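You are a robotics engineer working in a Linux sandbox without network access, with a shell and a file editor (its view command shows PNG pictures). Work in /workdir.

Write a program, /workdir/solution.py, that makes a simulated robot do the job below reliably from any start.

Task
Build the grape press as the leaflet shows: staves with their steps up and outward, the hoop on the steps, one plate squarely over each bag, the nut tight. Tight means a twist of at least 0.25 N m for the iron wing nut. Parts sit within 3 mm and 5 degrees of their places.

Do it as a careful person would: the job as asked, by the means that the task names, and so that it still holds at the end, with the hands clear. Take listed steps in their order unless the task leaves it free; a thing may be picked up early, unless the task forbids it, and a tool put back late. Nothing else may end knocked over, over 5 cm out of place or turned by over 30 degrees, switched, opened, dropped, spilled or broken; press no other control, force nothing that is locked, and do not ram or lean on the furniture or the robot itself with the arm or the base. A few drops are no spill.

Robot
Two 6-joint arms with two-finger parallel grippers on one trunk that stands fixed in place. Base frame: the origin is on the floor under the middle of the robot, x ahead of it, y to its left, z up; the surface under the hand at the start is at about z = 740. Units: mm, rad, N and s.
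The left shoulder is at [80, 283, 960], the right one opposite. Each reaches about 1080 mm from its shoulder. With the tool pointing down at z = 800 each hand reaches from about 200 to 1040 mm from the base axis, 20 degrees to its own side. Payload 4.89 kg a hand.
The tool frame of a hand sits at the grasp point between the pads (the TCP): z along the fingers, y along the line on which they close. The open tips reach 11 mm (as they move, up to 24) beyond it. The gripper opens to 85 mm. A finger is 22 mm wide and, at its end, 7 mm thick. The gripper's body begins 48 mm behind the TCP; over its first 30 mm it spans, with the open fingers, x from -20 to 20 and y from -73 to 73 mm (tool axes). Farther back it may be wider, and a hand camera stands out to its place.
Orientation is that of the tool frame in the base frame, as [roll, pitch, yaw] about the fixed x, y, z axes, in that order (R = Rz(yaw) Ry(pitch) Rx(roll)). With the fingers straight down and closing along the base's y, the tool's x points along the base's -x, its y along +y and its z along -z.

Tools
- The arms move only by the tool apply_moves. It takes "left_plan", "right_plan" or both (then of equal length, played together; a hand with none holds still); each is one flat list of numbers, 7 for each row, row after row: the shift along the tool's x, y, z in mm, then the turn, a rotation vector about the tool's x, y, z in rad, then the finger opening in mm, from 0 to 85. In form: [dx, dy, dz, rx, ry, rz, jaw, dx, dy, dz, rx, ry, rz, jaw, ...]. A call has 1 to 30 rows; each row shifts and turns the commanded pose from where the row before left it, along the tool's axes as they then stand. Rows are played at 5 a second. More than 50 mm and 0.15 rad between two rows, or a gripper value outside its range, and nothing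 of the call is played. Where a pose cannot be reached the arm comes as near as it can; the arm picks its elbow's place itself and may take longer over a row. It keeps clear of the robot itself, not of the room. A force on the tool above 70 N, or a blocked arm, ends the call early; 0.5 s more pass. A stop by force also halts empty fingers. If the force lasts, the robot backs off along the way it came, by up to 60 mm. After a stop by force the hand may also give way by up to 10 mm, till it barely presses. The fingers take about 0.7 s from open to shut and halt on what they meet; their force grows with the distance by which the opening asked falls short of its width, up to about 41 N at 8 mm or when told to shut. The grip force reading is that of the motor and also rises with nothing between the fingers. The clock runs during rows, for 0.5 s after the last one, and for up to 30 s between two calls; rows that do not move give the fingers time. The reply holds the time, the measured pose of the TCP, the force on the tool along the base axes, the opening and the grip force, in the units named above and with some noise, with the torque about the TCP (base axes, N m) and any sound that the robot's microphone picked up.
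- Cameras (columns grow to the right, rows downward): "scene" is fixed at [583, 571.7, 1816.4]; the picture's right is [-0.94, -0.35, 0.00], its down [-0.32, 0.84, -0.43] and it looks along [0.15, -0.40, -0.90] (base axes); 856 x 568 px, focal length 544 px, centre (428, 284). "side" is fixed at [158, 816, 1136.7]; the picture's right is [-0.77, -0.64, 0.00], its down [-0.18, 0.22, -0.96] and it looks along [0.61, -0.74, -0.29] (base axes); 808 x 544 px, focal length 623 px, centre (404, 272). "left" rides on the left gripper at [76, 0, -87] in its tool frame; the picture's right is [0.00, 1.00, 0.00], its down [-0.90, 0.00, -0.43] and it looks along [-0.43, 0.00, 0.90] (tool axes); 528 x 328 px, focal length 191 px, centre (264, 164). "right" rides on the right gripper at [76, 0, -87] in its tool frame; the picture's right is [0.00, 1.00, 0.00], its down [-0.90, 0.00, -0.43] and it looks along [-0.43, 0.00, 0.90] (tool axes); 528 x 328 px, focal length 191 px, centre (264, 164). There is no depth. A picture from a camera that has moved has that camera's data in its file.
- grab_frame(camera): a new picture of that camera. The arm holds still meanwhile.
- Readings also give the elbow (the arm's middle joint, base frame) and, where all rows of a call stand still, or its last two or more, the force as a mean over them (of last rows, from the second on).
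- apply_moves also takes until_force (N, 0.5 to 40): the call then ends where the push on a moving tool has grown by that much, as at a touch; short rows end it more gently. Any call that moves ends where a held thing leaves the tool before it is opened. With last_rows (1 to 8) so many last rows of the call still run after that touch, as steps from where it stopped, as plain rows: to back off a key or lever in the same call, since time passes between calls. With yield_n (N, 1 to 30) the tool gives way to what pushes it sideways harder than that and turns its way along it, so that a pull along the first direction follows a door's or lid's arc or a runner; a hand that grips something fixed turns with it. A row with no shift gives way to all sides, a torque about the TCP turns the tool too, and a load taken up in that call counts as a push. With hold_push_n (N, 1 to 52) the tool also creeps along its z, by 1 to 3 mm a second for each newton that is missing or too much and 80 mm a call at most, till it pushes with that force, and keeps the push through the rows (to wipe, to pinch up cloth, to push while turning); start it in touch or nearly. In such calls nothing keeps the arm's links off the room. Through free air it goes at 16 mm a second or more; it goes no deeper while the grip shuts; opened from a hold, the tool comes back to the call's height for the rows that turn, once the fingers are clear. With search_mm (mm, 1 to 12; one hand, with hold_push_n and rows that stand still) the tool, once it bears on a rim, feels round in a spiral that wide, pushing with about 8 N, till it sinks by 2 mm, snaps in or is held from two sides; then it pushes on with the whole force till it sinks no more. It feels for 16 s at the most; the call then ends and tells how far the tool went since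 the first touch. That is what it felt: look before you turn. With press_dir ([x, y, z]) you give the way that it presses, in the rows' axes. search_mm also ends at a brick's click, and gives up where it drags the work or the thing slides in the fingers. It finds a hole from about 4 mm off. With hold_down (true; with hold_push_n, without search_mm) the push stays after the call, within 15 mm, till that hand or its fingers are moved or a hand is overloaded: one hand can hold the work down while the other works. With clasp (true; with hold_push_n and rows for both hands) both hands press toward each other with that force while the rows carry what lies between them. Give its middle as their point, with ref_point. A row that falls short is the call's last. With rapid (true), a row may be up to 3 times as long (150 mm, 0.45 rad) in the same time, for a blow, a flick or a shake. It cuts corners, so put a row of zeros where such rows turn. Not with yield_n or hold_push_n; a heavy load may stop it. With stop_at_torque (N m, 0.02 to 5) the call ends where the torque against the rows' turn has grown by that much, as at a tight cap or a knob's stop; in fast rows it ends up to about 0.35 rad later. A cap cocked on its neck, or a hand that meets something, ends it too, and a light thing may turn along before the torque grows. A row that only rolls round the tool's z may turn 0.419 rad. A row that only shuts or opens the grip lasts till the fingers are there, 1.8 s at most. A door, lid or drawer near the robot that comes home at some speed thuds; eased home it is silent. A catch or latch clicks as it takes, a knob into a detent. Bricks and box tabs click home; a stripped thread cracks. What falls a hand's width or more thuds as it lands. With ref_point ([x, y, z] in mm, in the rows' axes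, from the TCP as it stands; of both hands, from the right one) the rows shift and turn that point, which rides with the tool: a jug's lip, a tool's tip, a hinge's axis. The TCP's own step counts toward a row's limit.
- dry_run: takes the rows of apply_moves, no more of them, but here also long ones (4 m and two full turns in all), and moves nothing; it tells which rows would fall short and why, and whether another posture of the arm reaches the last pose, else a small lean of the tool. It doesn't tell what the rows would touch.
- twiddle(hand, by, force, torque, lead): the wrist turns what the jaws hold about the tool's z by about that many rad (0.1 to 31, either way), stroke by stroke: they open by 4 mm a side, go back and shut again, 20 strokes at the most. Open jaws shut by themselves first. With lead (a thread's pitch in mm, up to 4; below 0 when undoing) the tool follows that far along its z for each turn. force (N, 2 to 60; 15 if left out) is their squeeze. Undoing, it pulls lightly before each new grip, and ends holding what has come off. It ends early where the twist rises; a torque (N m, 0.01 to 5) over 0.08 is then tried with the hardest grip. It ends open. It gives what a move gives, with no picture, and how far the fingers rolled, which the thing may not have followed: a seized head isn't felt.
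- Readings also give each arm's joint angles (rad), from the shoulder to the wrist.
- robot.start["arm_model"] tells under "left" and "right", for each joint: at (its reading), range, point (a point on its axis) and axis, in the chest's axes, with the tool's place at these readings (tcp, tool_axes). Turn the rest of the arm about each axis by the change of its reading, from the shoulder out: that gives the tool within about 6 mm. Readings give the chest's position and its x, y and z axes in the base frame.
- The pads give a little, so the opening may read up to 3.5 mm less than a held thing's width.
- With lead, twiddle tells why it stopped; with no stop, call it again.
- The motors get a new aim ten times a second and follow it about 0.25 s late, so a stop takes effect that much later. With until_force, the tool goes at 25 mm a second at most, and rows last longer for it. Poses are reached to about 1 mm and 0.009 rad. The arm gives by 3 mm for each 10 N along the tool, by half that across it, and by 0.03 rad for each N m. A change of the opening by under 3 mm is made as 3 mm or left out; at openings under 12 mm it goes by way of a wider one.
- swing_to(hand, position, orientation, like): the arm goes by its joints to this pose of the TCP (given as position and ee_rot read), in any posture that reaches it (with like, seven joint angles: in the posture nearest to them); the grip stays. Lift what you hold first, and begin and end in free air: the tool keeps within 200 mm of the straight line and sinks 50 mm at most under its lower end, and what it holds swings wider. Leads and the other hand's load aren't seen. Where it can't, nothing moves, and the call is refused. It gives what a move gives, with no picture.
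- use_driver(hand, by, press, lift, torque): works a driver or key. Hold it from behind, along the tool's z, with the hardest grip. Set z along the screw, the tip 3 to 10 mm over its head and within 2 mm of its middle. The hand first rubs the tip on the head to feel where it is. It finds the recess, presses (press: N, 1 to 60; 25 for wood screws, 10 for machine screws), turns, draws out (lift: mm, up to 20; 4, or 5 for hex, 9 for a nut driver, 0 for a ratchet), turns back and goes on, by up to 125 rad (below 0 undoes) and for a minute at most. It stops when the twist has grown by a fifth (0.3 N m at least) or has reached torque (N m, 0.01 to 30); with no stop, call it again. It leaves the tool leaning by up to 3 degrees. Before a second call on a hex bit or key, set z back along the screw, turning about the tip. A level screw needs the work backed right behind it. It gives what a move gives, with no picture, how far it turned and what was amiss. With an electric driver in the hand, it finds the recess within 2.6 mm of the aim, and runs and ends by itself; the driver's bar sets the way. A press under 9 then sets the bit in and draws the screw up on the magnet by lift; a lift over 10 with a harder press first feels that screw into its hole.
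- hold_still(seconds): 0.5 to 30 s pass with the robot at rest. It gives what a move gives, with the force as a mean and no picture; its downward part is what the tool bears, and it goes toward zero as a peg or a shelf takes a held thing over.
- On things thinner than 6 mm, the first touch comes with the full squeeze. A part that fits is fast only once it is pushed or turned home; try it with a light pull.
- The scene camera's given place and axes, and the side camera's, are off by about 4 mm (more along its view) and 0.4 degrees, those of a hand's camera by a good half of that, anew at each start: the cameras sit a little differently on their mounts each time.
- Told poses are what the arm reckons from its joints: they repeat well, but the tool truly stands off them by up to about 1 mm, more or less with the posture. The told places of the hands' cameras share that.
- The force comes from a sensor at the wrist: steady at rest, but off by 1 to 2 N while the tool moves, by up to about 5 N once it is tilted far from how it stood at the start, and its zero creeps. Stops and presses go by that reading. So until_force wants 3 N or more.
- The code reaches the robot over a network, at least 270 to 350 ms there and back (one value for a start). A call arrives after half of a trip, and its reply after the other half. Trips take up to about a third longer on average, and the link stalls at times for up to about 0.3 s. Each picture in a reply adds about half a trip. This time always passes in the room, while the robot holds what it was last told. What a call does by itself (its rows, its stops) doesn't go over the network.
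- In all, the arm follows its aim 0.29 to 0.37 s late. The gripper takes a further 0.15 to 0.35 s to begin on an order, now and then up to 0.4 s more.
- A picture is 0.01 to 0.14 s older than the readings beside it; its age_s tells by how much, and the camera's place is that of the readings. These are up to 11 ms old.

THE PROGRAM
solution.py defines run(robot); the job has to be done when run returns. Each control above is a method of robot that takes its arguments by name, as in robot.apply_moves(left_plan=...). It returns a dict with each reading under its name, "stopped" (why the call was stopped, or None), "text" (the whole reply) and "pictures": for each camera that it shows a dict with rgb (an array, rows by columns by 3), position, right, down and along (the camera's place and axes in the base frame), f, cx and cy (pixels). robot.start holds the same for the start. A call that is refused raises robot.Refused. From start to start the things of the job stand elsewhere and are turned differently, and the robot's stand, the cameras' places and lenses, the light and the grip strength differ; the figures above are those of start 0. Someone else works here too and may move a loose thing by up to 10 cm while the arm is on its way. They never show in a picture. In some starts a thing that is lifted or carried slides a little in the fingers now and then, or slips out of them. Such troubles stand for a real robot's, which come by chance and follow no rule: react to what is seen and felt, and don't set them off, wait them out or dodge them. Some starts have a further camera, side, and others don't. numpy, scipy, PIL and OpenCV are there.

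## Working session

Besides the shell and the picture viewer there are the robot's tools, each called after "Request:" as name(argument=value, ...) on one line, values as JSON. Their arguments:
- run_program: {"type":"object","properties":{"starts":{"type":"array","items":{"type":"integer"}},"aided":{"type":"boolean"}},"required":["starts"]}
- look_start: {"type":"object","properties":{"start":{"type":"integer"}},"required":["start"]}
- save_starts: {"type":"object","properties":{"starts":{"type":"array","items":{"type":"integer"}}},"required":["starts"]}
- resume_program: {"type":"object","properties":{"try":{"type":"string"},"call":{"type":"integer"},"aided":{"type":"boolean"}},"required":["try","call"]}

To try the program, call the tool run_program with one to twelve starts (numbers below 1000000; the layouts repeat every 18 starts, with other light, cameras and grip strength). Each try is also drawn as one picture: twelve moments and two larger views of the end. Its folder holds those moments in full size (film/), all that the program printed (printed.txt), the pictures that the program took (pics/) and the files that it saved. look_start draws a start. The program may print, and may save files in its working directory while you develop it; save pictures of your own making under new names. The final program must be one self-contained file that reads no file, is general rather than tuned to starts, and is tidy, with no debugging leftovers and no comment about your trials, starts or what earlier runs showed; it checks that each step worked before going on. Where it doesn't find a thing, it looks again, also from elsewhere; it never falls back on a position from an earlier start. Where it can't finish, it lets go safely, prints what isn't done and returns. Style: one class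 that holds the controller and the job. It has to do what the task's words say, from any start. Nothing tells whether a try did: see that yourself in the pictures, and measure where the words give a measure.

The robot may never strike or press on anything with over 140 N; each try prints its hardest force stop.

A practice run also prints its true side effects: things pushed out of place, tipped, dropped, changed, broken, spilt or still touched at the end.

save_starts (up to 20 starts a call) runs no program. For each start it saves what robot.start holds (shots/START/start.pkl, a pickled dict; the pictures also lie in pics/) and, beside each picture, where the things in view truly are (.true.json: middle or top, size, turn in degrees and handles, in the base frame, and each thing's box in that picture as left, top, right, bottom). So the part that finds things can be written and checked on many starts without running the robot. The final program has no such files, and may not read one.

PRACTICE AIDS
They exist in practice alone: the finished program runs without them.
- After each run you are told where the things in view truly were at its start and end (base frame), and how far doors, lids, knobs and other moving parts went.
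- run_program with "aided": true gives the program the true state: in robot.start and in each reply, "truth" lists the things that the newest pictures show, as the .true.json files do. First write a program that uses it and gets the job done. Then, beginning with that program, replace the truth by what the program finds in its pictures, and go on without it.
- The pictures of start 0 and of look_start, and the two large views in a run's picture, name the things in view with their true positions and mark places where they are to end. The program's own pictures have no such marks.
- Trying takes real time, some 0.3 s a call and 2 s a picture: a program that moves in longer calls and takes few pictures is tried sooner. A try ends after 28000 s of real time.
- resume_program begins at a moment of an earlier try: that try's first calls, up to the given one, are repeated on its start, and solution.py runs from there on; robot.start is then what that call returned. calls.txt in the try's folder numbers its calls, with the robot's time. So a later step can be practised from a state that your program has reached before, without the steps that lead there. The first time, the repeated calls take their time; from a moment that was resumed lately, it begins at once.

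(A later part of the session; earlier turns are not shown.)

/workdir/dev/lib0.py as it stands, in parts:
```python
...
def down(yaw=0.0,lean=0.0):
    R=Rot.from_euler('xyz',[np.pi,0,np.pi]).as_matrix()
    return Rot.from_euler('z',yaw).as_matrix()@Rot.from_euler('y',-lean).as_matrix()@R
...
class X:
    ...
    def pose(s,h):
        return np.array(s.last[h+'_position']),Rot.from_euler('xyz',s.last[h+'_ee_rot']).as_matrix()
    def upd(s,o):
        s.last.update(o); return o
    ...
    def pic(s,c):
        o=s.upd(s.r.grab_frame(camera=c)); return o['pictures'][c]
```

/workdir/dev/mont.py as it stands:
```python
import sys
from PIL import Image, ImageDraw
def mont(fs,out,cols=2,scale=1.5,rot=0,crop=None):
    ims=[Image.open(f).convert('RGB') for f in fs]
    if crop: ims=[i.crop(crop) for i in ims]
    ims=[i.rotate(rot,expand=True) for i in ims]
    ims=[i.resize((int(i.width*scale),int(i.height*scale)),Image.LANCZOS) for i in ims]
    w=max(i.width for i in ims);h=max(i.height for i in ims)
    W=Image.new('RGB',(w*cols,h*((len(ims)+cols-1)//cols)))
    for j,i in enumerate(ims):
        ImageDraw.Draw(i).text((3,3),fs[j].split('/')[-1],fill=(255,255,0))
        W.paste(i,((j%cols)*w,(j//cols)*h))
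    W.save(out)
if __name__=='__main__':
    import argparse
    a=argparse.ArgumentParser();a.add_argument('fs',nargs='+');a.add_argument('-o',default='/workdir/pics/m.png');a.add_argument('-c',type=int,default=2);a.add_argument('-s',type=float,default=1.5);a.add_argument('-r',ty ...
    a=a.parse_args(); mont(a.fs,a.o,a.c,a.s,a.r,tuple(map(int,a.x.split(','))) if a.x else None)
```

View /workdir/pics/m.png

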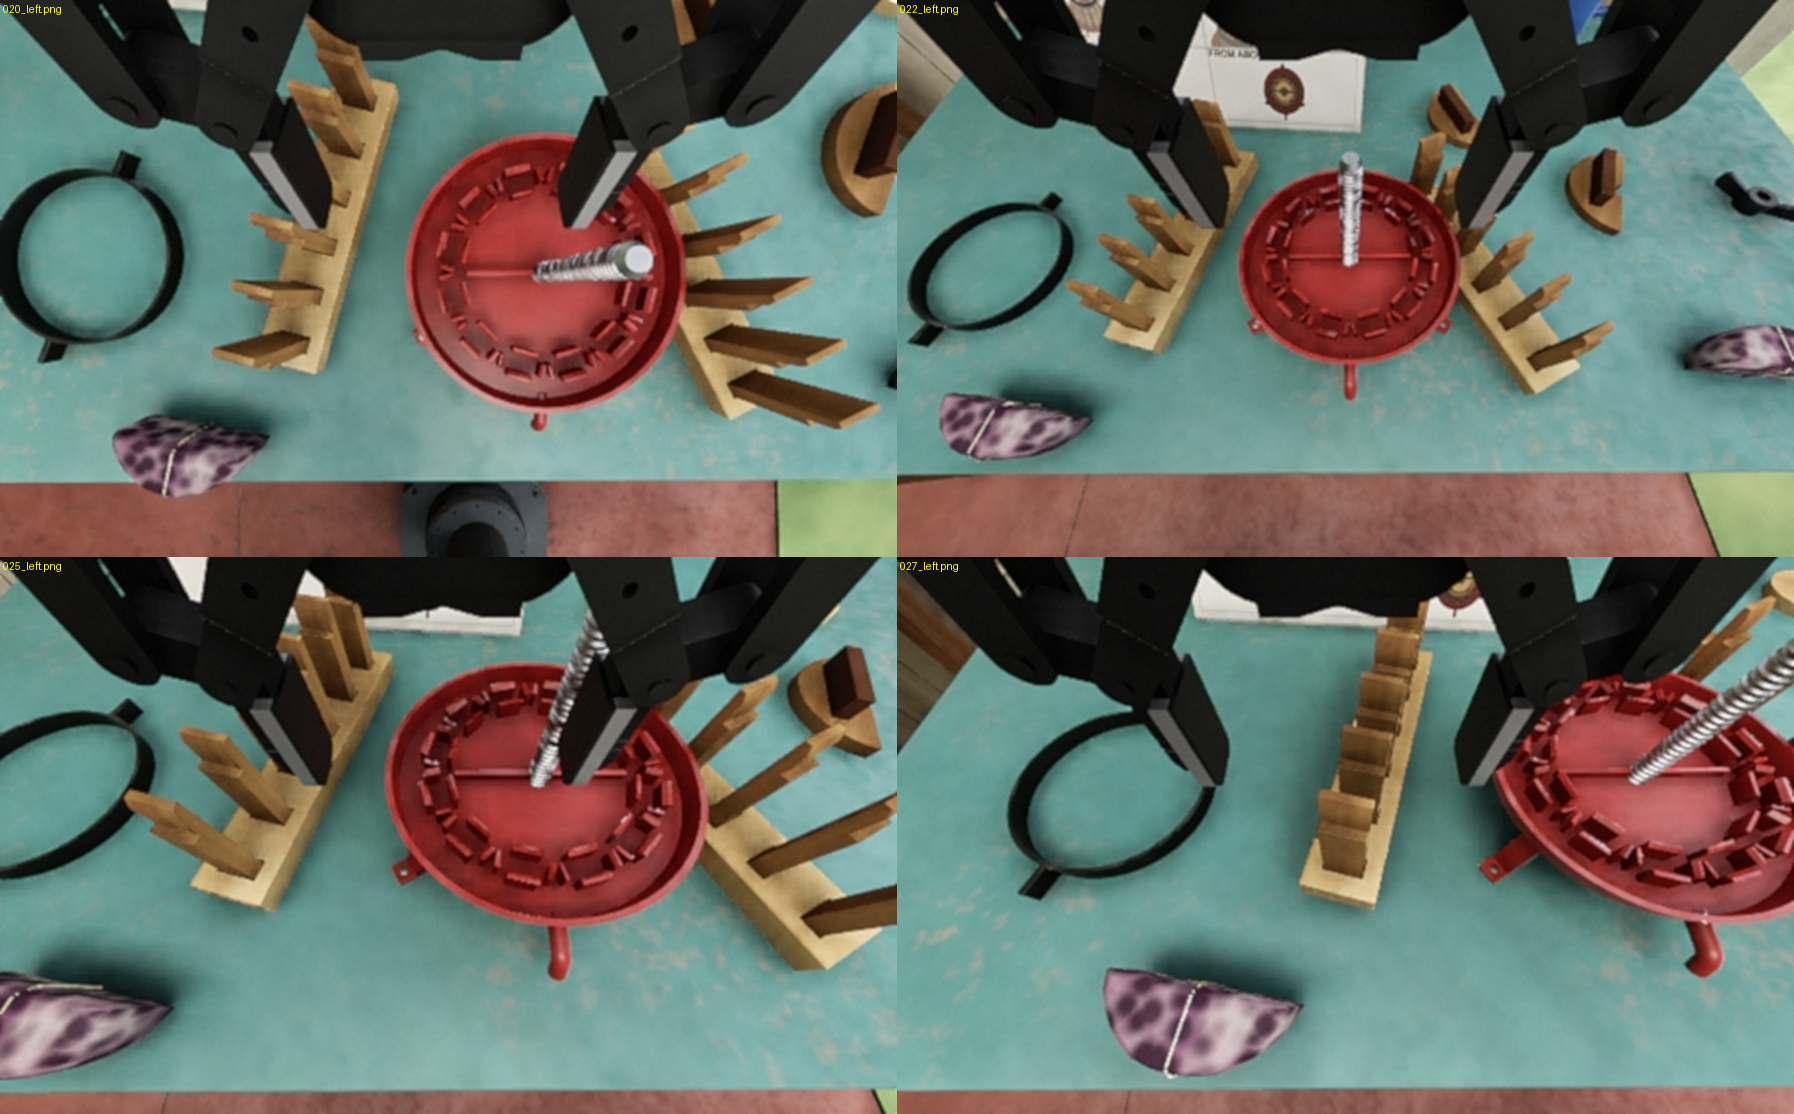

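View /workdir/runs/003_start0/film.png

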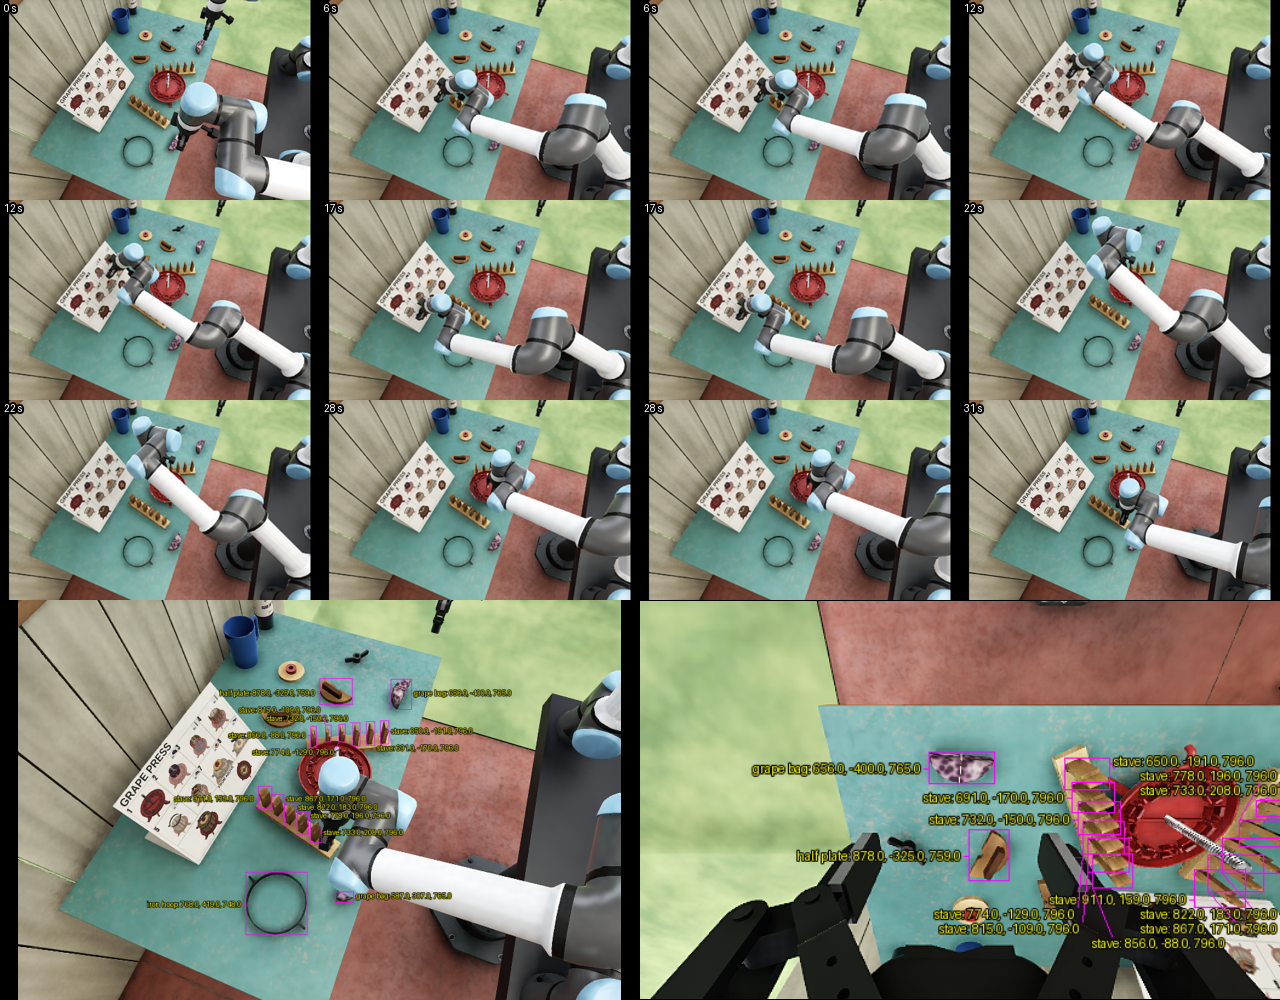

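```bash
cd /workdir; cat dev/lib0.py > solution.py; cat >> solution.py <<'E'
def run(robot):
    x=X(robot)
    def raw(rows,**kw):
        o=x.upd(robot.apply_moves(left_plan=[float(v) for r in rows for v in r],**kw))
        p,R=x.pose('left'); print(rows[0],len(rows),'->',p,(Rot.from_matrix(down().T@R).as_rotvec()*1000).round(1),o['left_gripper_width'],o['left_grasp_force'],o['t'],o['left_force'])
    def still():
        o=x.upd(robot.hold_still(seconds=1.0))
        p,R=x.pose('left'); print('   still ->',p,(Rot.from_matrix(down().T@R).as_rotvec()*1000).round(1),o['left_gripper_width'],o['left_force'])
    for d in [0.2,0.2,0.2,0.5,0.5,1,-1,2,-2]:
        raw([[d,0,0,0,0,0,85]])
    still()
    for d in [0.002,0.002,0.002,0.005,0.01,-0.01,-0.011]:
        raw([[0,0,0,0,0,d,85]])
    still()
    raw([[0,0,0,0.002,0,0,85]]*5); raw([[0,0,0,-0.01,0,0,85]])
    raw([[0.1,0,0,0,0,0,85]]*10)
    raw([[0,45,0,0,0,0,85]]*4); still()
    raw([[0,-45,0,0,0,0,85]]*4); raw([[0,0,0,0,0,0,85]])
    raw([[0,45,0,0,0,0,85]]*4+[[0]*6+[85]]*2); still()
    raw([[0,-44.7,0.3,0,0,0,85]]*4+[[0]*6+[85]]*2); still()
    raw([[0,0,0,0,0,0.4,85]]*4); still()
    raw([[0,0,0,0,0,-0.4,85]]*4+[[0]*6+[85]]*2); still()
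    x.pic('left')
    for j in [60,40,25,15,8,0]:
        raw([[0]*6+[j]]); x.pic('left')
    raw([[0]*6+[85]])
    o=robot.dry_run(left_plan=[-600,0,300,0,0,0,85]); print(o)
    o=robot.dry_run(left_plan=[-100,0,100,0,0,0,85]); print(o)
E
```

```text
(no output)
```

Request:
run_program(starts=[0])

```text
start 0: the program ran to its end; ended at 67 s after 49 calls; force stops 0; side effects: none; picture: runs/004_start0/film.png
truly, at the start (base frame, mm): stave middle [689.0, 220.0, 796.0], turned 165.0 degrees; stave middle [733.0, 208.0, 796.0], turned 165.0 degrees; stave middle [778.0, 196.0, 796.0], turned 165.0 degrees; stave middle [822.0, 183.0, 796.0], turned 165.0 degrees; stave middle [867.0, 171.0, 796.0], turned 165.0 degrees; stave middle [911.0, 159.0, 796.0], turned 165.0 degrees; stave middle [650.0, -191.0, 796.0], turned -154.0 degrees; stave middle [691.0, -170.0, 796.0], turned -154.0 degrees; stave middle [732.0, -150.0, 796.0], turned -154.0 degrees; stave middle [774.0, -129.0, 796.0], turned -154.0 degrees; stave middle [815.0, -109.0, 796.0], turned -154.0 degrees; stave middle [856.0, -88.0, 796.0], turned -154.0 degrees; iron hoop middle [768.0, 419.0, 748.0], turned -21.0 degrees; grape bag middle [587.0, 307.0, 765.0], turned 79.0 degrees; half plate middle [878.0, -325.0, 759.0], turned -21.0 degrees; grape bag middle [656.0, -400.0, 765.0], turned -96.0 degrees
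truly, at the end (base frame, mm): stave middle [689.0, 220.0, 796.0], turned 165.0 degrees; stave middle [733.0, 208.0, 796.0], turned 165.0 degrees; stave middle [778.0, 196.0, 796.0], turned 165.0 degrees; stave middle [822.0, 183.0, 796.0], turned 165.0 degrees; stave middle [867.0, 171.0, 796.0], turned 165.0 degrees; stave middle [911.0, 159.0, 796.0], turned 165.0 degrees; stave middle [650.0, -191.0, 796.0], turned -154.0 degrees; stave middle [691.0, -170.0, 796.0], turned -154.0 degrees; stave middle [732.0, -150.0, 796.0], turned -154.0 degrees; stave middle [774.0, -129.0, 796.0], turned -154.0 degrees; stave middle [815.0, -109.0, 796.0], turned -154.0 degrees; stave middle [856.0, -88.0, 796.0], turned -154.0 degrees; iron hoop middle [768.0, 419.0, 748.0], turned -21.0 degrees; grape bag middle [587.0, 307.0, 765.0], turned 79.0 degrees; half plate middle [878.0, -325.0, 759.0], turned -21.0 degrees; grape bag middle [656.0, -400.0, 765.0], turned -96.0 degrees
 0.6] 85.2 0.1 23.9 [-0.6, 0.5, 0.4]
[0, 0, 0, -0.01, 0, 0, 85] 1 -> [ 568.   357.7 1145.6] [-0.4 -0.   0.4] 85.2 0.0 25.0 [-0.9, 0.8, -0.1]
[0.1, 0, 0, 0, 0, 0, 85] 10 -> [ 568.   357.7 1145.5] [-0.4 -0.   0.4] 85.2 0.0 28.0 [-0.6, 0.3, 0.1]
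[0, 45, 0, 0, 0, 0, 85] 4 -> [ 567.1  537.9 1146. ] [ 3.6 -0.  -0.6] 85.2 0.0 29.7 [-0.5, 0.4, 0.4]
   still -> [ 567.2  537.7 1145.7] [-0.4 -0.   0.4] 85.2 [-0.2, 0.0, -0.1]
[0, -45, 0, 0, 0, 0, 85] 4 -> [ 567.1  357.4 1145.4] [-3.6  0.  -0.6] 85.2 0.1 33.2 [0.2, 0.8, -0.3]
[0, 0, 0, 0, 0, 0, 85] 1 -> [ 567.1  357.9 1145.5] [ 0.4 -0.  -0.6] 85.2 0.0 34.4 [0.1, 0.3, -0.9]
[0, 45, 0, 0, 0, 0, 85] 6 -> [ 567.2  538.1 1145.5] [ 0.4 -0.  -0.6] 85.2 0.1 36.6 [0.1, -0.1, 0.4]
   still -> [ 567.2  537.9 1145.5] [ 0.4 -0.  -0.6] 85.2 [0.0, -0.2, 0.2]
[0, -44.7, 0.3, 0, 0, 0, 85] 6 -> [ 567.5  358.7 1144.8] [ 0.4 -0.  -0.6] 85.2 0.1 40.6 [-0.3, -0.1, -0.6]
   still -> [ 567.4  358.7 1144.8] [ 0.4 -0.  -0.6] 85.2 [-0.1, -0.2, -0.7]
[0, 0, 0, 0, 0, 0.4, 85] 4 -> [ 567.5  358.7 1144.8] [   1.2    1.3 1600.6] 85.2 0.1 44.3 [-0.1, 0.4, -0.4]
   still -> [ 567.5  358.7 1144.8] [   2.8   -0.3 1598.6] 85.2 [0.0, 0.3, -0.2]
[0, 0, 0, 0, 0, -0.4, 85] 6 -> [ 567.4  358.6 1144.6] [-0.4  0.  -3.6] 85.2 0.0 48.3 [0.0, 0.8, 0.4]
   still -> [ 567.4  358.6 1144.6] [-0.4  0.  -3.6] 85.2 [0.0, 0.6, 0.4]
[0, 0, 0, 0, 0, 0, 60] 1 -> [ 567.4  358.6 1144.6] [-0.4  0.  -3.6] 60.4 0.1 52.7 [0.1, 0.4, 0.4]
[0, 0, 0, 0, 0, 0, 40] 1 -> [ 567.4  358.6 1144.6] [-0.4  0.  -3.6] 40.4 0.0 54.9 [0.0, 0.5, 0.2]
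[0, 0, 0, 0, 0, 0, 25] 1 -> [ 567.4  358.7 1144.6] [-0.4  0.  -3.6] 25.2 0.0 57.0 [0.1, 0.4, 0.6]
[0, 0, 0, 0, 0, 0, 15] 1 -> [ 567.4  358.6 1144.6] [-0.4  0.  -3.6] 15.2 0.1 59.1 [0.0, 0.6, 0.5]
[0, 0, 0, 0, 0, 0, 8] 1 -> [ 567.4  358.7 1144.6] [-0.4  0.  -3.6] 8.8 0.0 61.1 [0.1, 0.4, 0.4]
[0, 0, 0, 0, 0, 0, 0] 1 -> [ 567.4  358.6 1144.6] [-0.4  0.  -3.6] 0.0 33.3 63.2 [-0.1, 0.3, 0.4]
[0, 0, 0, 0, 0, 0, 85] 1 -> [ 567.4  358.6 1144.6] [-0.4  0.  -3.6] 85.2 0.0 65.8 [-0.1, 0.5, 0.3]
{'stopped': None, 'text': 'left hand would fall short: row 1 (row 1: joint 3 at its end (1 is at the shoulder); short by 241.0 mm and 0.0 rad; no clear posture reaches the last pose from here)', 'left hand would fall short': 'row 1 (row 1: joint 3 at its end (1 is at the shoulder); short by 241.0 mm and 0.0 rad; no clear posture reaches the last pose from here)', 'pictures': {}}
{'stopped': None, 'text': 'every row is in reach', 'every row is in reach': '', 'pictures': {}}
```

```bash
cd /workdir/runs/004_start0; head -20 printed.txt; ls pics/*left.png; cd pics; python3 /workdir/dev/mont.py $(ls *left.png | tail -7 | sed -n '1p;3p;5p;7p') -r 180 -s 1.2
```

```text
[0.2, 0, 0, 0, 0, 0, 85] 1 -> [ 570.2  357.5 1145.4] [-0.6  0.  -0.4] 85.2 0.1 1.0 [0.0, 0.1, 0.1]
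[0.2, 0, 0, 0, 0, 0, 85] 1 -> [ 570.2  357.5 1145.4] [-0.6  0.  -0.4] 85.2 0.1 2.2 [-0.3, 0.1, 0.0]
[0.2, 0, 0, 0, 0, 0, 85] 1 -> [ 570.2  357.5 1145.4] [-0.6  0.  -0.4] 85.2 0.1 3.3 [0.0, -0.1, 0.1]
[0.5, 0, 0, 0, 0, 0, 85] 1 -> [ 569.3  357.2 1145.5] [-0.6  0.  -0.4] 85.2 0.0 4.5 [-0.3, -0.4, -0.3]
[0.5, 0, 0, 0, 0, 0, 85] 1 -> [ 569.3  357.2 1145.5] [-0.6  0.  -0.4] 85.2 0.0 5.6 [-0.2, -0.2, -0.4]
[1, 0, 0, 0, 0, 0, 85] 1 -> [ 567.9  357.9 1145.4] [-0.6  0.  -0.4] 85.2 0.1 6.8 [-0.2, -0.1, -0.5]
[-1, 0, 0, 0, 0, 0, 85] 1 -> [ 567.9  357.9 1145.4] [-0.6  0.  -0.4] 85.2 0.1 7.9 [-0.1, 0.1, -0.5]
[2, 0, 0, 0, 0, 0, 85] 1 -> [ 566.9  357.3 1145.5] [-0.6  0.  -0.4] 85.2 0.0 9.1 [0.4, 0.3, -0.4]
[-2, 0, 0, 0, 0, 0, 85] 1 -> [ 568.   357.8 1145.5] [-0.6  0.  -0.4] 85.2 0.1 10.2 [-0.2, 0.1, -0.8]
   still -> [ 567.9  357.8 1145.5] [-0.6  0.  -0.4] 85.2 [-0.2, 0.1, -0.6]
[0, 0, 0, 0, 0, 0.002, 85] 1 -> [ 567.9  357.8 1145.5] [-0.6  0.  -0.4] 85.2 0.1 13.2 [-0.1, -0.1, -0.8]
[0, 0, 0, 0, 0, 0.002, 85] 1 -> [ 567.9  357.8 1145.5] [-0.6  0.  -0.4] 85.2 0.0 14.3 [-0.2, 0.1, -0.8]
[0, 0, 0, 0, 0, 0.002, 85] 1 -> [ 567.9  357.7 1145.5] [0.6 0.  8.6] 85.2 0.1 15.4 [-0.6, 0.2, -1.0]
[0, 0, 0, 0, 0, 0.005, 85] 1 -> [ 567.9  357.8 1145.5] [0.6 0.  8.6] 85.2 0.0 16.6 [-0.5, 0.3, -0.7]
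[0, 0, 0, 0, 0, 0.01, 85] 1 -> [ 568.   357.7 1145.5] [ 0.6  0.  17.6] 85.2 0.1 17.7 [-0.6, 1.0, -0.5]
[0, 0, 0, 0, 0, -0.01, 85] 1 -> [ 568.   357.7 1145.5] [0.4 0.  8.6] 85.2 0.1 18.9 [-1.1, 0.4, -0.2]
[0, 0, 0, 0, 0, -0.011, 85] 1 -> [ 568.   357.7 1145.5] [0.6 0.  0.4] 85.2 0.0 20.1 [-0.9, 0.3, 0.0]
   still -> [ 568.   357.7 1145.5] [0.6 0.  0.4] 85.2 [-0.8, 0.5, 0.0]
[0, 0, 0, 0.002, 0, 0, 85] 5 -> [ 567.9  357.8 1145.5] [ 8.6 -3.   0.6] 85.2 0.1 23.9 [-0.6, 0.5, 0.4]
[0, 0, 0, -0.01, 0, 0, 85] 1 -> [ 568.   357.7 1145.6] [-0.4 -0.   0.4] 85.2 0.0 25.0 [-0.9, 0.8, -0.1]
pics/000_left.png
pics/042_left.png
pics/044_left.png
pics/047_left.png
pics/049_left.png
pics/051_left.png
pics/054_left.png
pics/056_left.png
```

View /workdir/pics/m.png

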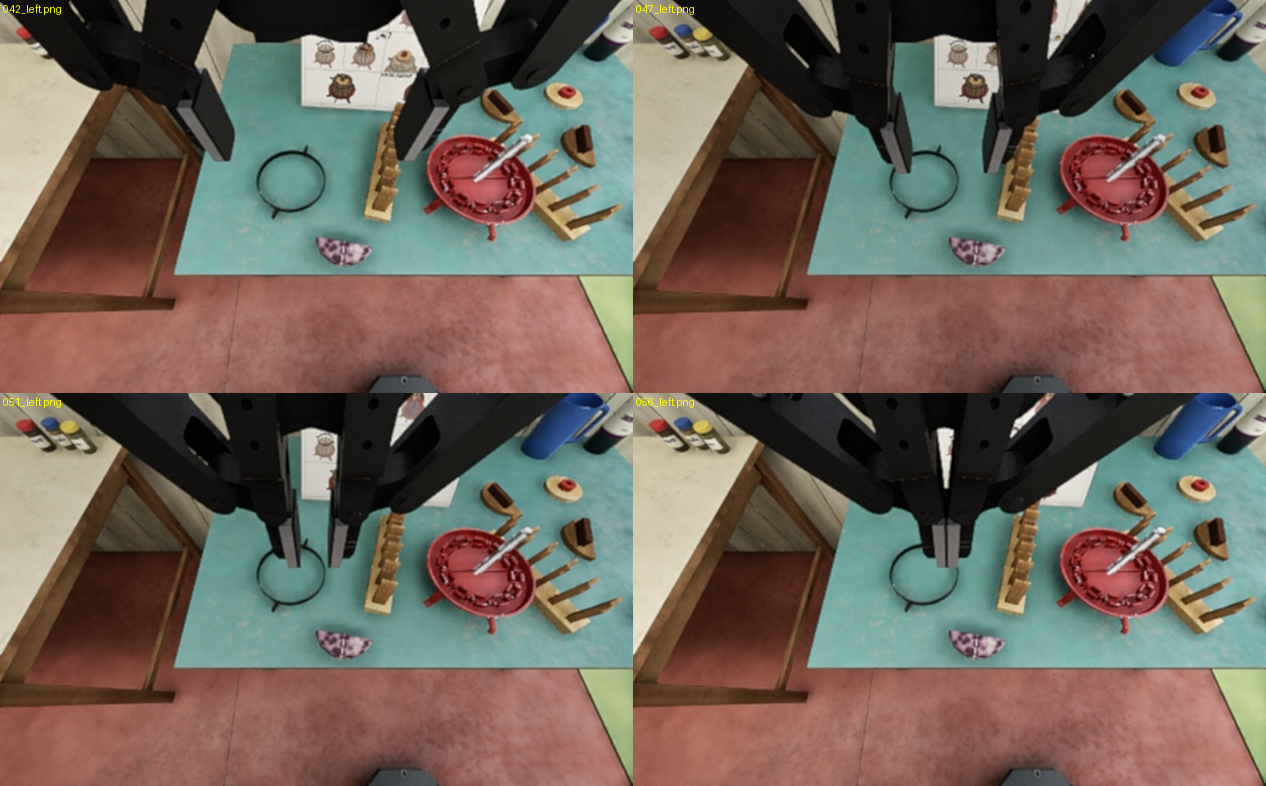

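```bash
cd /workdir; cat > dev/lib0.py <<'E'
import numpy as np, time
from scipy.spatial.transform import Rotation as Rot
np.set_printoptions(precision=2,suppress=True,linewidth=160)
D=np.radians
def down(yaw=0.0,lean=0.0):
    R=Rot.from_euler('xyz',[np.pi,0,np.pi]).as_matrix()
    return Rot.from_euler('z',yaw).as_matrix()@Rot.from_euler('y',-lean).as_matrix()@R
CAM=np.array([76,0,-87.])
class X:
    def __init__(s,robot):
        s.r=robot; s.last=dict(robot.start); s.jaw={h:min(85,round(s.last[h+'_gripper_width'])) for h in('left','right')}
        s.cmd={h:s.pose(h) for h in('left','right')}
    def pose(s,h):
        return np.array(s.last[h+'_position']),Rot.from_euler('xyz',s.last[h+'_ee_rot']).as_matrix()
    def upd(s,o):
        s.last.update(o); return o
    def go(s,h,p=None,R=None,jaw=None,step=45,rest=1,dp=None,**kw):
        p0,R0=s.cmd[h]
        if R is None: R=R0
        if p is None: p=p0
        if dp is not None: p=p0+dp
        if jaw is not None: s.jaw[h]=jaw
        p=np.array(p,float)
        rv=Rot.from_matrix(R0.T@R).as_rotvec()
        n=int(max(1,np.ceil(np.linalg.norm(p-p0)/step),np.ceil(np.linalg.norm(rv)/0.14)))
        rows=[];Rc=R0
        for i in range(n):
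            rows.append(list(Rc.T@(p-p0)/n)+list(rv/n)+[s.jaw[h]])
            Rc=Rc@Rot.from_rotvec(rv/n).as_matrix()
        rows+=[[0]*6+[s.jaw[h]]]*rest
        for i in range(0,len(rows),30):
            o=s.upd(s.r.apply_moves(**{h+'_plan':[float(x) for r in rows[i:i+30] for x in r]},**kw))
            if o['stopped']: break
        p1,R1=s.pose(h)
        s.cmd[h]=(p,R) if not o['stopped'] else (p1,R1)
        print('go',h,p,'err',p1-p,(Rot.from_matrix(R.T@R1).as_rotvec()*1000).round(0),'t',o['t'],'F',o[h+'_force'],o[h+'_wrist_torque'],'w',o[h+'_gripper_width'],o[h+'_grasp_force'],o['stopped'],o.get('sound',''))
        return o
    def pic(s,c):
        o=s.upd(s.r.grab_frame(camera=c)); return o['pictures'][c]
    def view(s,h,p,yaw=0,lean=0):
        s.go(h,p,down(D(yaw),D(lean))); return s.pic(h)
E
cat dev/lib0.py > solution.py; cat >> solution.py <<'E'
def run(robot):
    x=X(robot); L='left';Rr='right'
    x.go(Rr,[600,-450,1000],down())
    x.go(L,[660,4,1000])
    x.view(L,[680,4,828]); x.view(L,[660,4,850],0,25); x.view(L,[590,4,825],0,45)
    x.go(L,[650,4,980],down())
    x.view(L,[744,70,900],-90); x.view(L,[790,4,975],0); x.view(L,[815,4,900],0)if 0 else None
    x.go(L,[744,70,980],down(D(-90)))
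    x.go(L,[740,290,920],down(D(-105)))
    x.view(L,[740,270,815],-105,50)
    x.go(L,[740,290,920],down(D(-105)))
    x.view(L,[715,213,880],-15)
    x.view(L,[640,233,850],-15,30)
    x.go(L,[640,233,900],down())
    x.view(L,[768,419,790]); x.view(L,[700,445,800],-21); x.view(L,[660,390,790],-111,0); x.view(L,[680,530,800],-111,40)
    x.go(L,[640,400,900],down())
    x.view(L,[640,307,830]); x.view(L,[540,307,810],0,45)
    x.go(L,[600,400,1000],down())
    x.view(Rr,[844,-517,800]); x.view(Rr,[800,-517,790],0,45); x.go(Rr,[800,-517,850],down()); x.view(Rr,[880,-517,800]);
    x.go(Rr,[860,-400,860]); x.view(Rr,[878,-325,815]); x.view(Rr,[878,-325,815],70);x.view(Rr,[860,-370,800],70,40)
    x.go(Rr,[900,-360,860],down(0,D(25)))
    x.view(Rr,[1020,-360,810],0,28);x.view(Rr,[990,-360,790],0,50)
    x.go(Rr,[800,-400,900],down())
    x.go(Rr,[750,-450,790],down(),jaw=0); x.go(Rr,dp=[0,0,-40],step=5,until_force=4); print(x.last['text'])
    x.go(Rr,dp=[0,0,20],jaw=40);x.go(Rr,dp=[0,0,-40],step=5,until_force=4)
    x.go(Rr,dp=[0,0,20],jaw=85);x.go(Rr,dp=[0,0,-50],step=5,until_force=4)
    x.go(Rr,dp=[0,0,0]);x.go(Rr,dp=[0,0,5]);x.go(Rr,dp=[0,0,50])
    print(' '*2500)
E
```

```text
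(no output)
```

Request:
run_program(starts=[0])

```text
start 0: the program ran to its end; ended at 115 s after 66 calls; force stops 0; side effects: none; picture: runs/005_start0/film.png
truly, at the start (base frame, mm): stave middle [689.0, 220.0, 796.0], turned 165.0 degrees; stave middle [733.0, 208.0, 796.0], turned 165.0 degrees; stave middle [778.0, 196.0, 796.0], turned 165.0 degrees; stave middle [822.0, 183.0, 796.0], turned 165.0 degrees; stave middle [867.0, 171.0, 796.0], turned 165.0 degrees; stave middle [911.0, 159.0, 796.0], turned 165.0 degrees; stave middle [650.0, -191.0, 796.0], turned -154.0 degrees; stave middle [691.0, -170.0, 796.0], turned -154.0 degrees; stave middle [732.0, -150.0, 796.0], turned -154.0 degrees; stave middle [774.0, -129.0, 796.0], turned -154.0 degrees; stave middle [815.0, -109.0, 796.0], turned -154.0 degrees; stave middle [856.0, -88.0, 796.0], turned -154.0 degrees; iron hoop middle [768.0, 419.0, 748.0], turned -21.0 degrees; grape bag middle [587.0, 307.0, 765.0], turned 79.0 degrees; half plate middle [878.0, -325.0, 759.0], turned -21.0 degrees; grape bag middle [656.0, -400.0, 765.0], turned -96.0 degrees
truly, at the end (base frame, mm): stave middle [689.0, 220.0, 796.0], turned 165.0 degrees; stave middle [733.0, 208.0, 796.0], turned 165.0 degrees; stave middle [778.0, 196.0, 796.0], turned 165.0 degrees; stave middle [822.0, 183.0, 796.0], turned 165.0 degrees; stave middle [867.0, 171.0, 796.0], turned 165.0 degrees; stave middle [911.0, 159.0, 796.0], turned 165.0 degrees; stave middle [650.0, -191.0, 796.0], turned -154.0 degrees; stave middle [691.0, -170.0, 796.0], turned -154.0 degrees; stave middle [732.0, -150.0, 796.0], turned -154.0 degrees; stave middle [774.0, -129.0, 796.0], turned -154.0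 degrees; stave middle [815.0, -109.0, 796.0], turned -154.0 degrees; stave middle [856.0, -88.0, 796.0], turned -154.0 degrees; iron hoop middle [768.0, 419.0, 748.0], turned -21.0 degrees; grape bag middle [587.0, 307.0, 765.0], turned 79.0 degrees; half plate middle [878.0, -325.0, 759.0], turned -21.0 degrees; grape bag middle [656.0, -400.0, 765.0], turned -96.0 degrees
```

```bash
cd /workdir/runs/005_start0; grep -v "^left\|^chest" printed.txt | cut -c1-190 | tail -24; ls pics/*.png | xargs -n1 basename | tr '\n' ' '; cd pics; python3 /workdir/dev/mont.py $(ls *left.png | sed -n '2,5p') -r 180 -s 2.2 -x 70,0,458,250
```

```text
go right [1020. -360.  810.] err [-0.3  0.6 -0.3] [-6.  4. -1.] t 92.1 F [1.5, 0.7, -0.3] [-0.09, 0.14, 0.0] w 85.2 0.1 None 
go right [ 990. -360.  790.] err [ 0.2 -0.4  0. ] [-5. -2. -1.] t 94.4 F [2.1, 1.0, -0.4] [-0.06, 0.12, -0.02] w 85.2 0.0 None 
go right [ 800. -400.  900.] err [ 0.4 -0.1  0.1] [-0. -5. -4.] t 97.5 F [0.8, 1.0, 0.0] [-0.13, 0.13, 0.02] w 85.2 0.1 None 
go right [ 750. -450.  790.] err [-0.2  0.3 -0.6] [-6.  2. -2.] t 99.9 F [0.6, 0.8, 0.3] [-0.12, 0.08, 0.03] w 0.0 33.1 None 
go right [ 750. -450.  750.] err [ 0.3  0.1 13.4] [-6.  2. -2.] t 102.2 F [-0.3, 1.4, 1.7] [-0.16, -0.02, 0.05] w 0.0 33.0 stopped in row 7 (right hand): the force on the tool changed by as 
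t: 102.2
right_position: [750.3, -449.9, 763.4]
right_ee_rot: [3.136, -0.002, -3.14]
right_force: [-0.3, 1.4, 1.7]
right_wrist_torque: [-0.16, -0.02, 0.05]
right_gripper_width: 0.0
right_grasp_force: 33.0
right_joint angles: [-0.241, 0.749, 0.0, 1.566, 2.311, 1.566, -0.243]
right_elbow: [342.9, -482.1, 1270.9]
right joints allow a turn about the tool's z of: [3.142, -2.793]
stopped in row 7 (right hand): the force on the tool changed by as much as was asked; the commanded pose now lies on the row's line, as far along as the tool got
go right [ 750.3 -449.9  783.4] err [-0.7  0.1 -0.1] [0. 0. 0.] t 104.2 F [0.8, 0.7, -0.5] [-0.07, 0.11, 0.01] w 40.0 0.0 None 
go right [ 750.3 -449.9  743.4] err [-0.5  0.  18.8] [0. 0. 0.] t 106.4 F [0.3, 1.3, 0.8] [-0.18, 0.0, 0.04] w 40.0 0.2 stopped in row 6 (right hand): the force on the tool changed by as muc
go right [ 749.8 -449.9  782.2] err [-0.1 -0.1 -0.1] [ 2. -4. -0.] t 108.3 F [0.3, 0.2, -0.3] [-0.04, 0.05, 0.02] w 84.8 0.0 None 
go right [ 749.8 -449.9  732.2] err [ 0.9 -0.3 18.4] [ 4. -4. -0.] t 111.0 F [-0.2, 1.8, 1.0] [-0.27, 0.02, 0.03] w 84.8 0.9 stopped in row 9 (right hand): the force on the tool changed by a
go right [ 750.7 -450.2  750.6] err [0. 0. 0.] [-0.  0. -2.] t 112.3 F [0.4, 1.5, 0.7] [-0.25, 0.0, 0.05] w 84.8 0.6 None 
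go right [ 750.7 -450.2  755.6] err [-0.5  0.7 -0.2] [-2. -0.  0.] t 113.7 F [0.3, 0.8, -0.6] [-0.12, 0.04, 0.02] w 84.8 0.0 None 
go right [ 750.7 -450.2  805.6] err [-0.8  0.9  0. ] [-2. -0.  0.] t 115.2 F [0.7, 0.7, -0.8] [-0.09, 0.1, 0.03] w 84.8 0.0 None 
                                                                                                                                                                                              
000_left.png 000_right.png 000_scene.png 000_side.png 005_left.png 007_left.png 010_left.png 014_left.png 016_left.png 021_left.png 026_left.png 028_left.png 032_left.png 034_left.png 037_left.png 039_left.png 043_left.png 045_left.png 049_right.png 052_right.png 055_right.png 059_right.png 062_right.png 064_right.png 068_right.png 070_right.png 
```

View /workdir/pics/m.png

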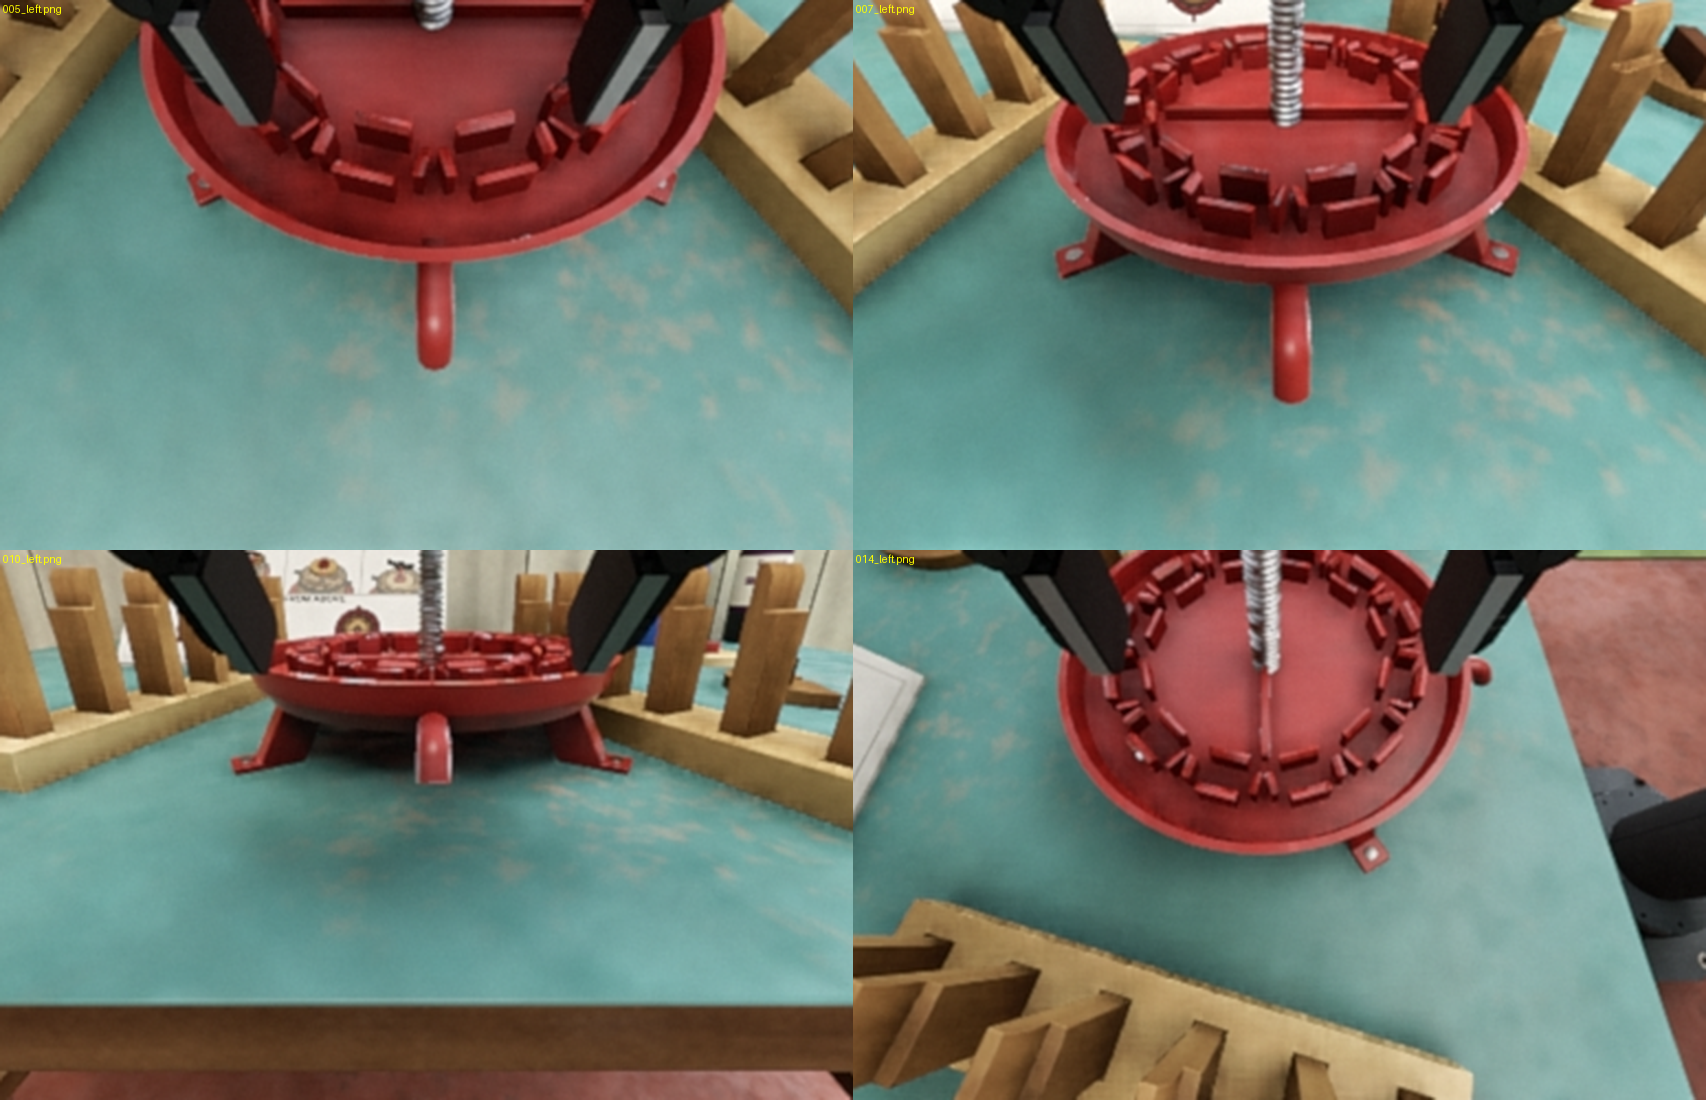

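```bash
cd /workdir/runs/005_start0/pics; python3 /workdir/dev/mont.py 021_left.png 026_left.png 028_left.png 034_left.png 043_left.png 045_left.png -r 180 -s 2.0 -x 70,20,458,270; python3 /workdir/dev/mont.py 049_right.png 052_right.png 059_right.png 062_right.png 064_right.png 070_right.png  -r 180 -s 2.4 -x 120,50,408,250 -o /workdir/pics/m2.png
```

```text
(no output)
```

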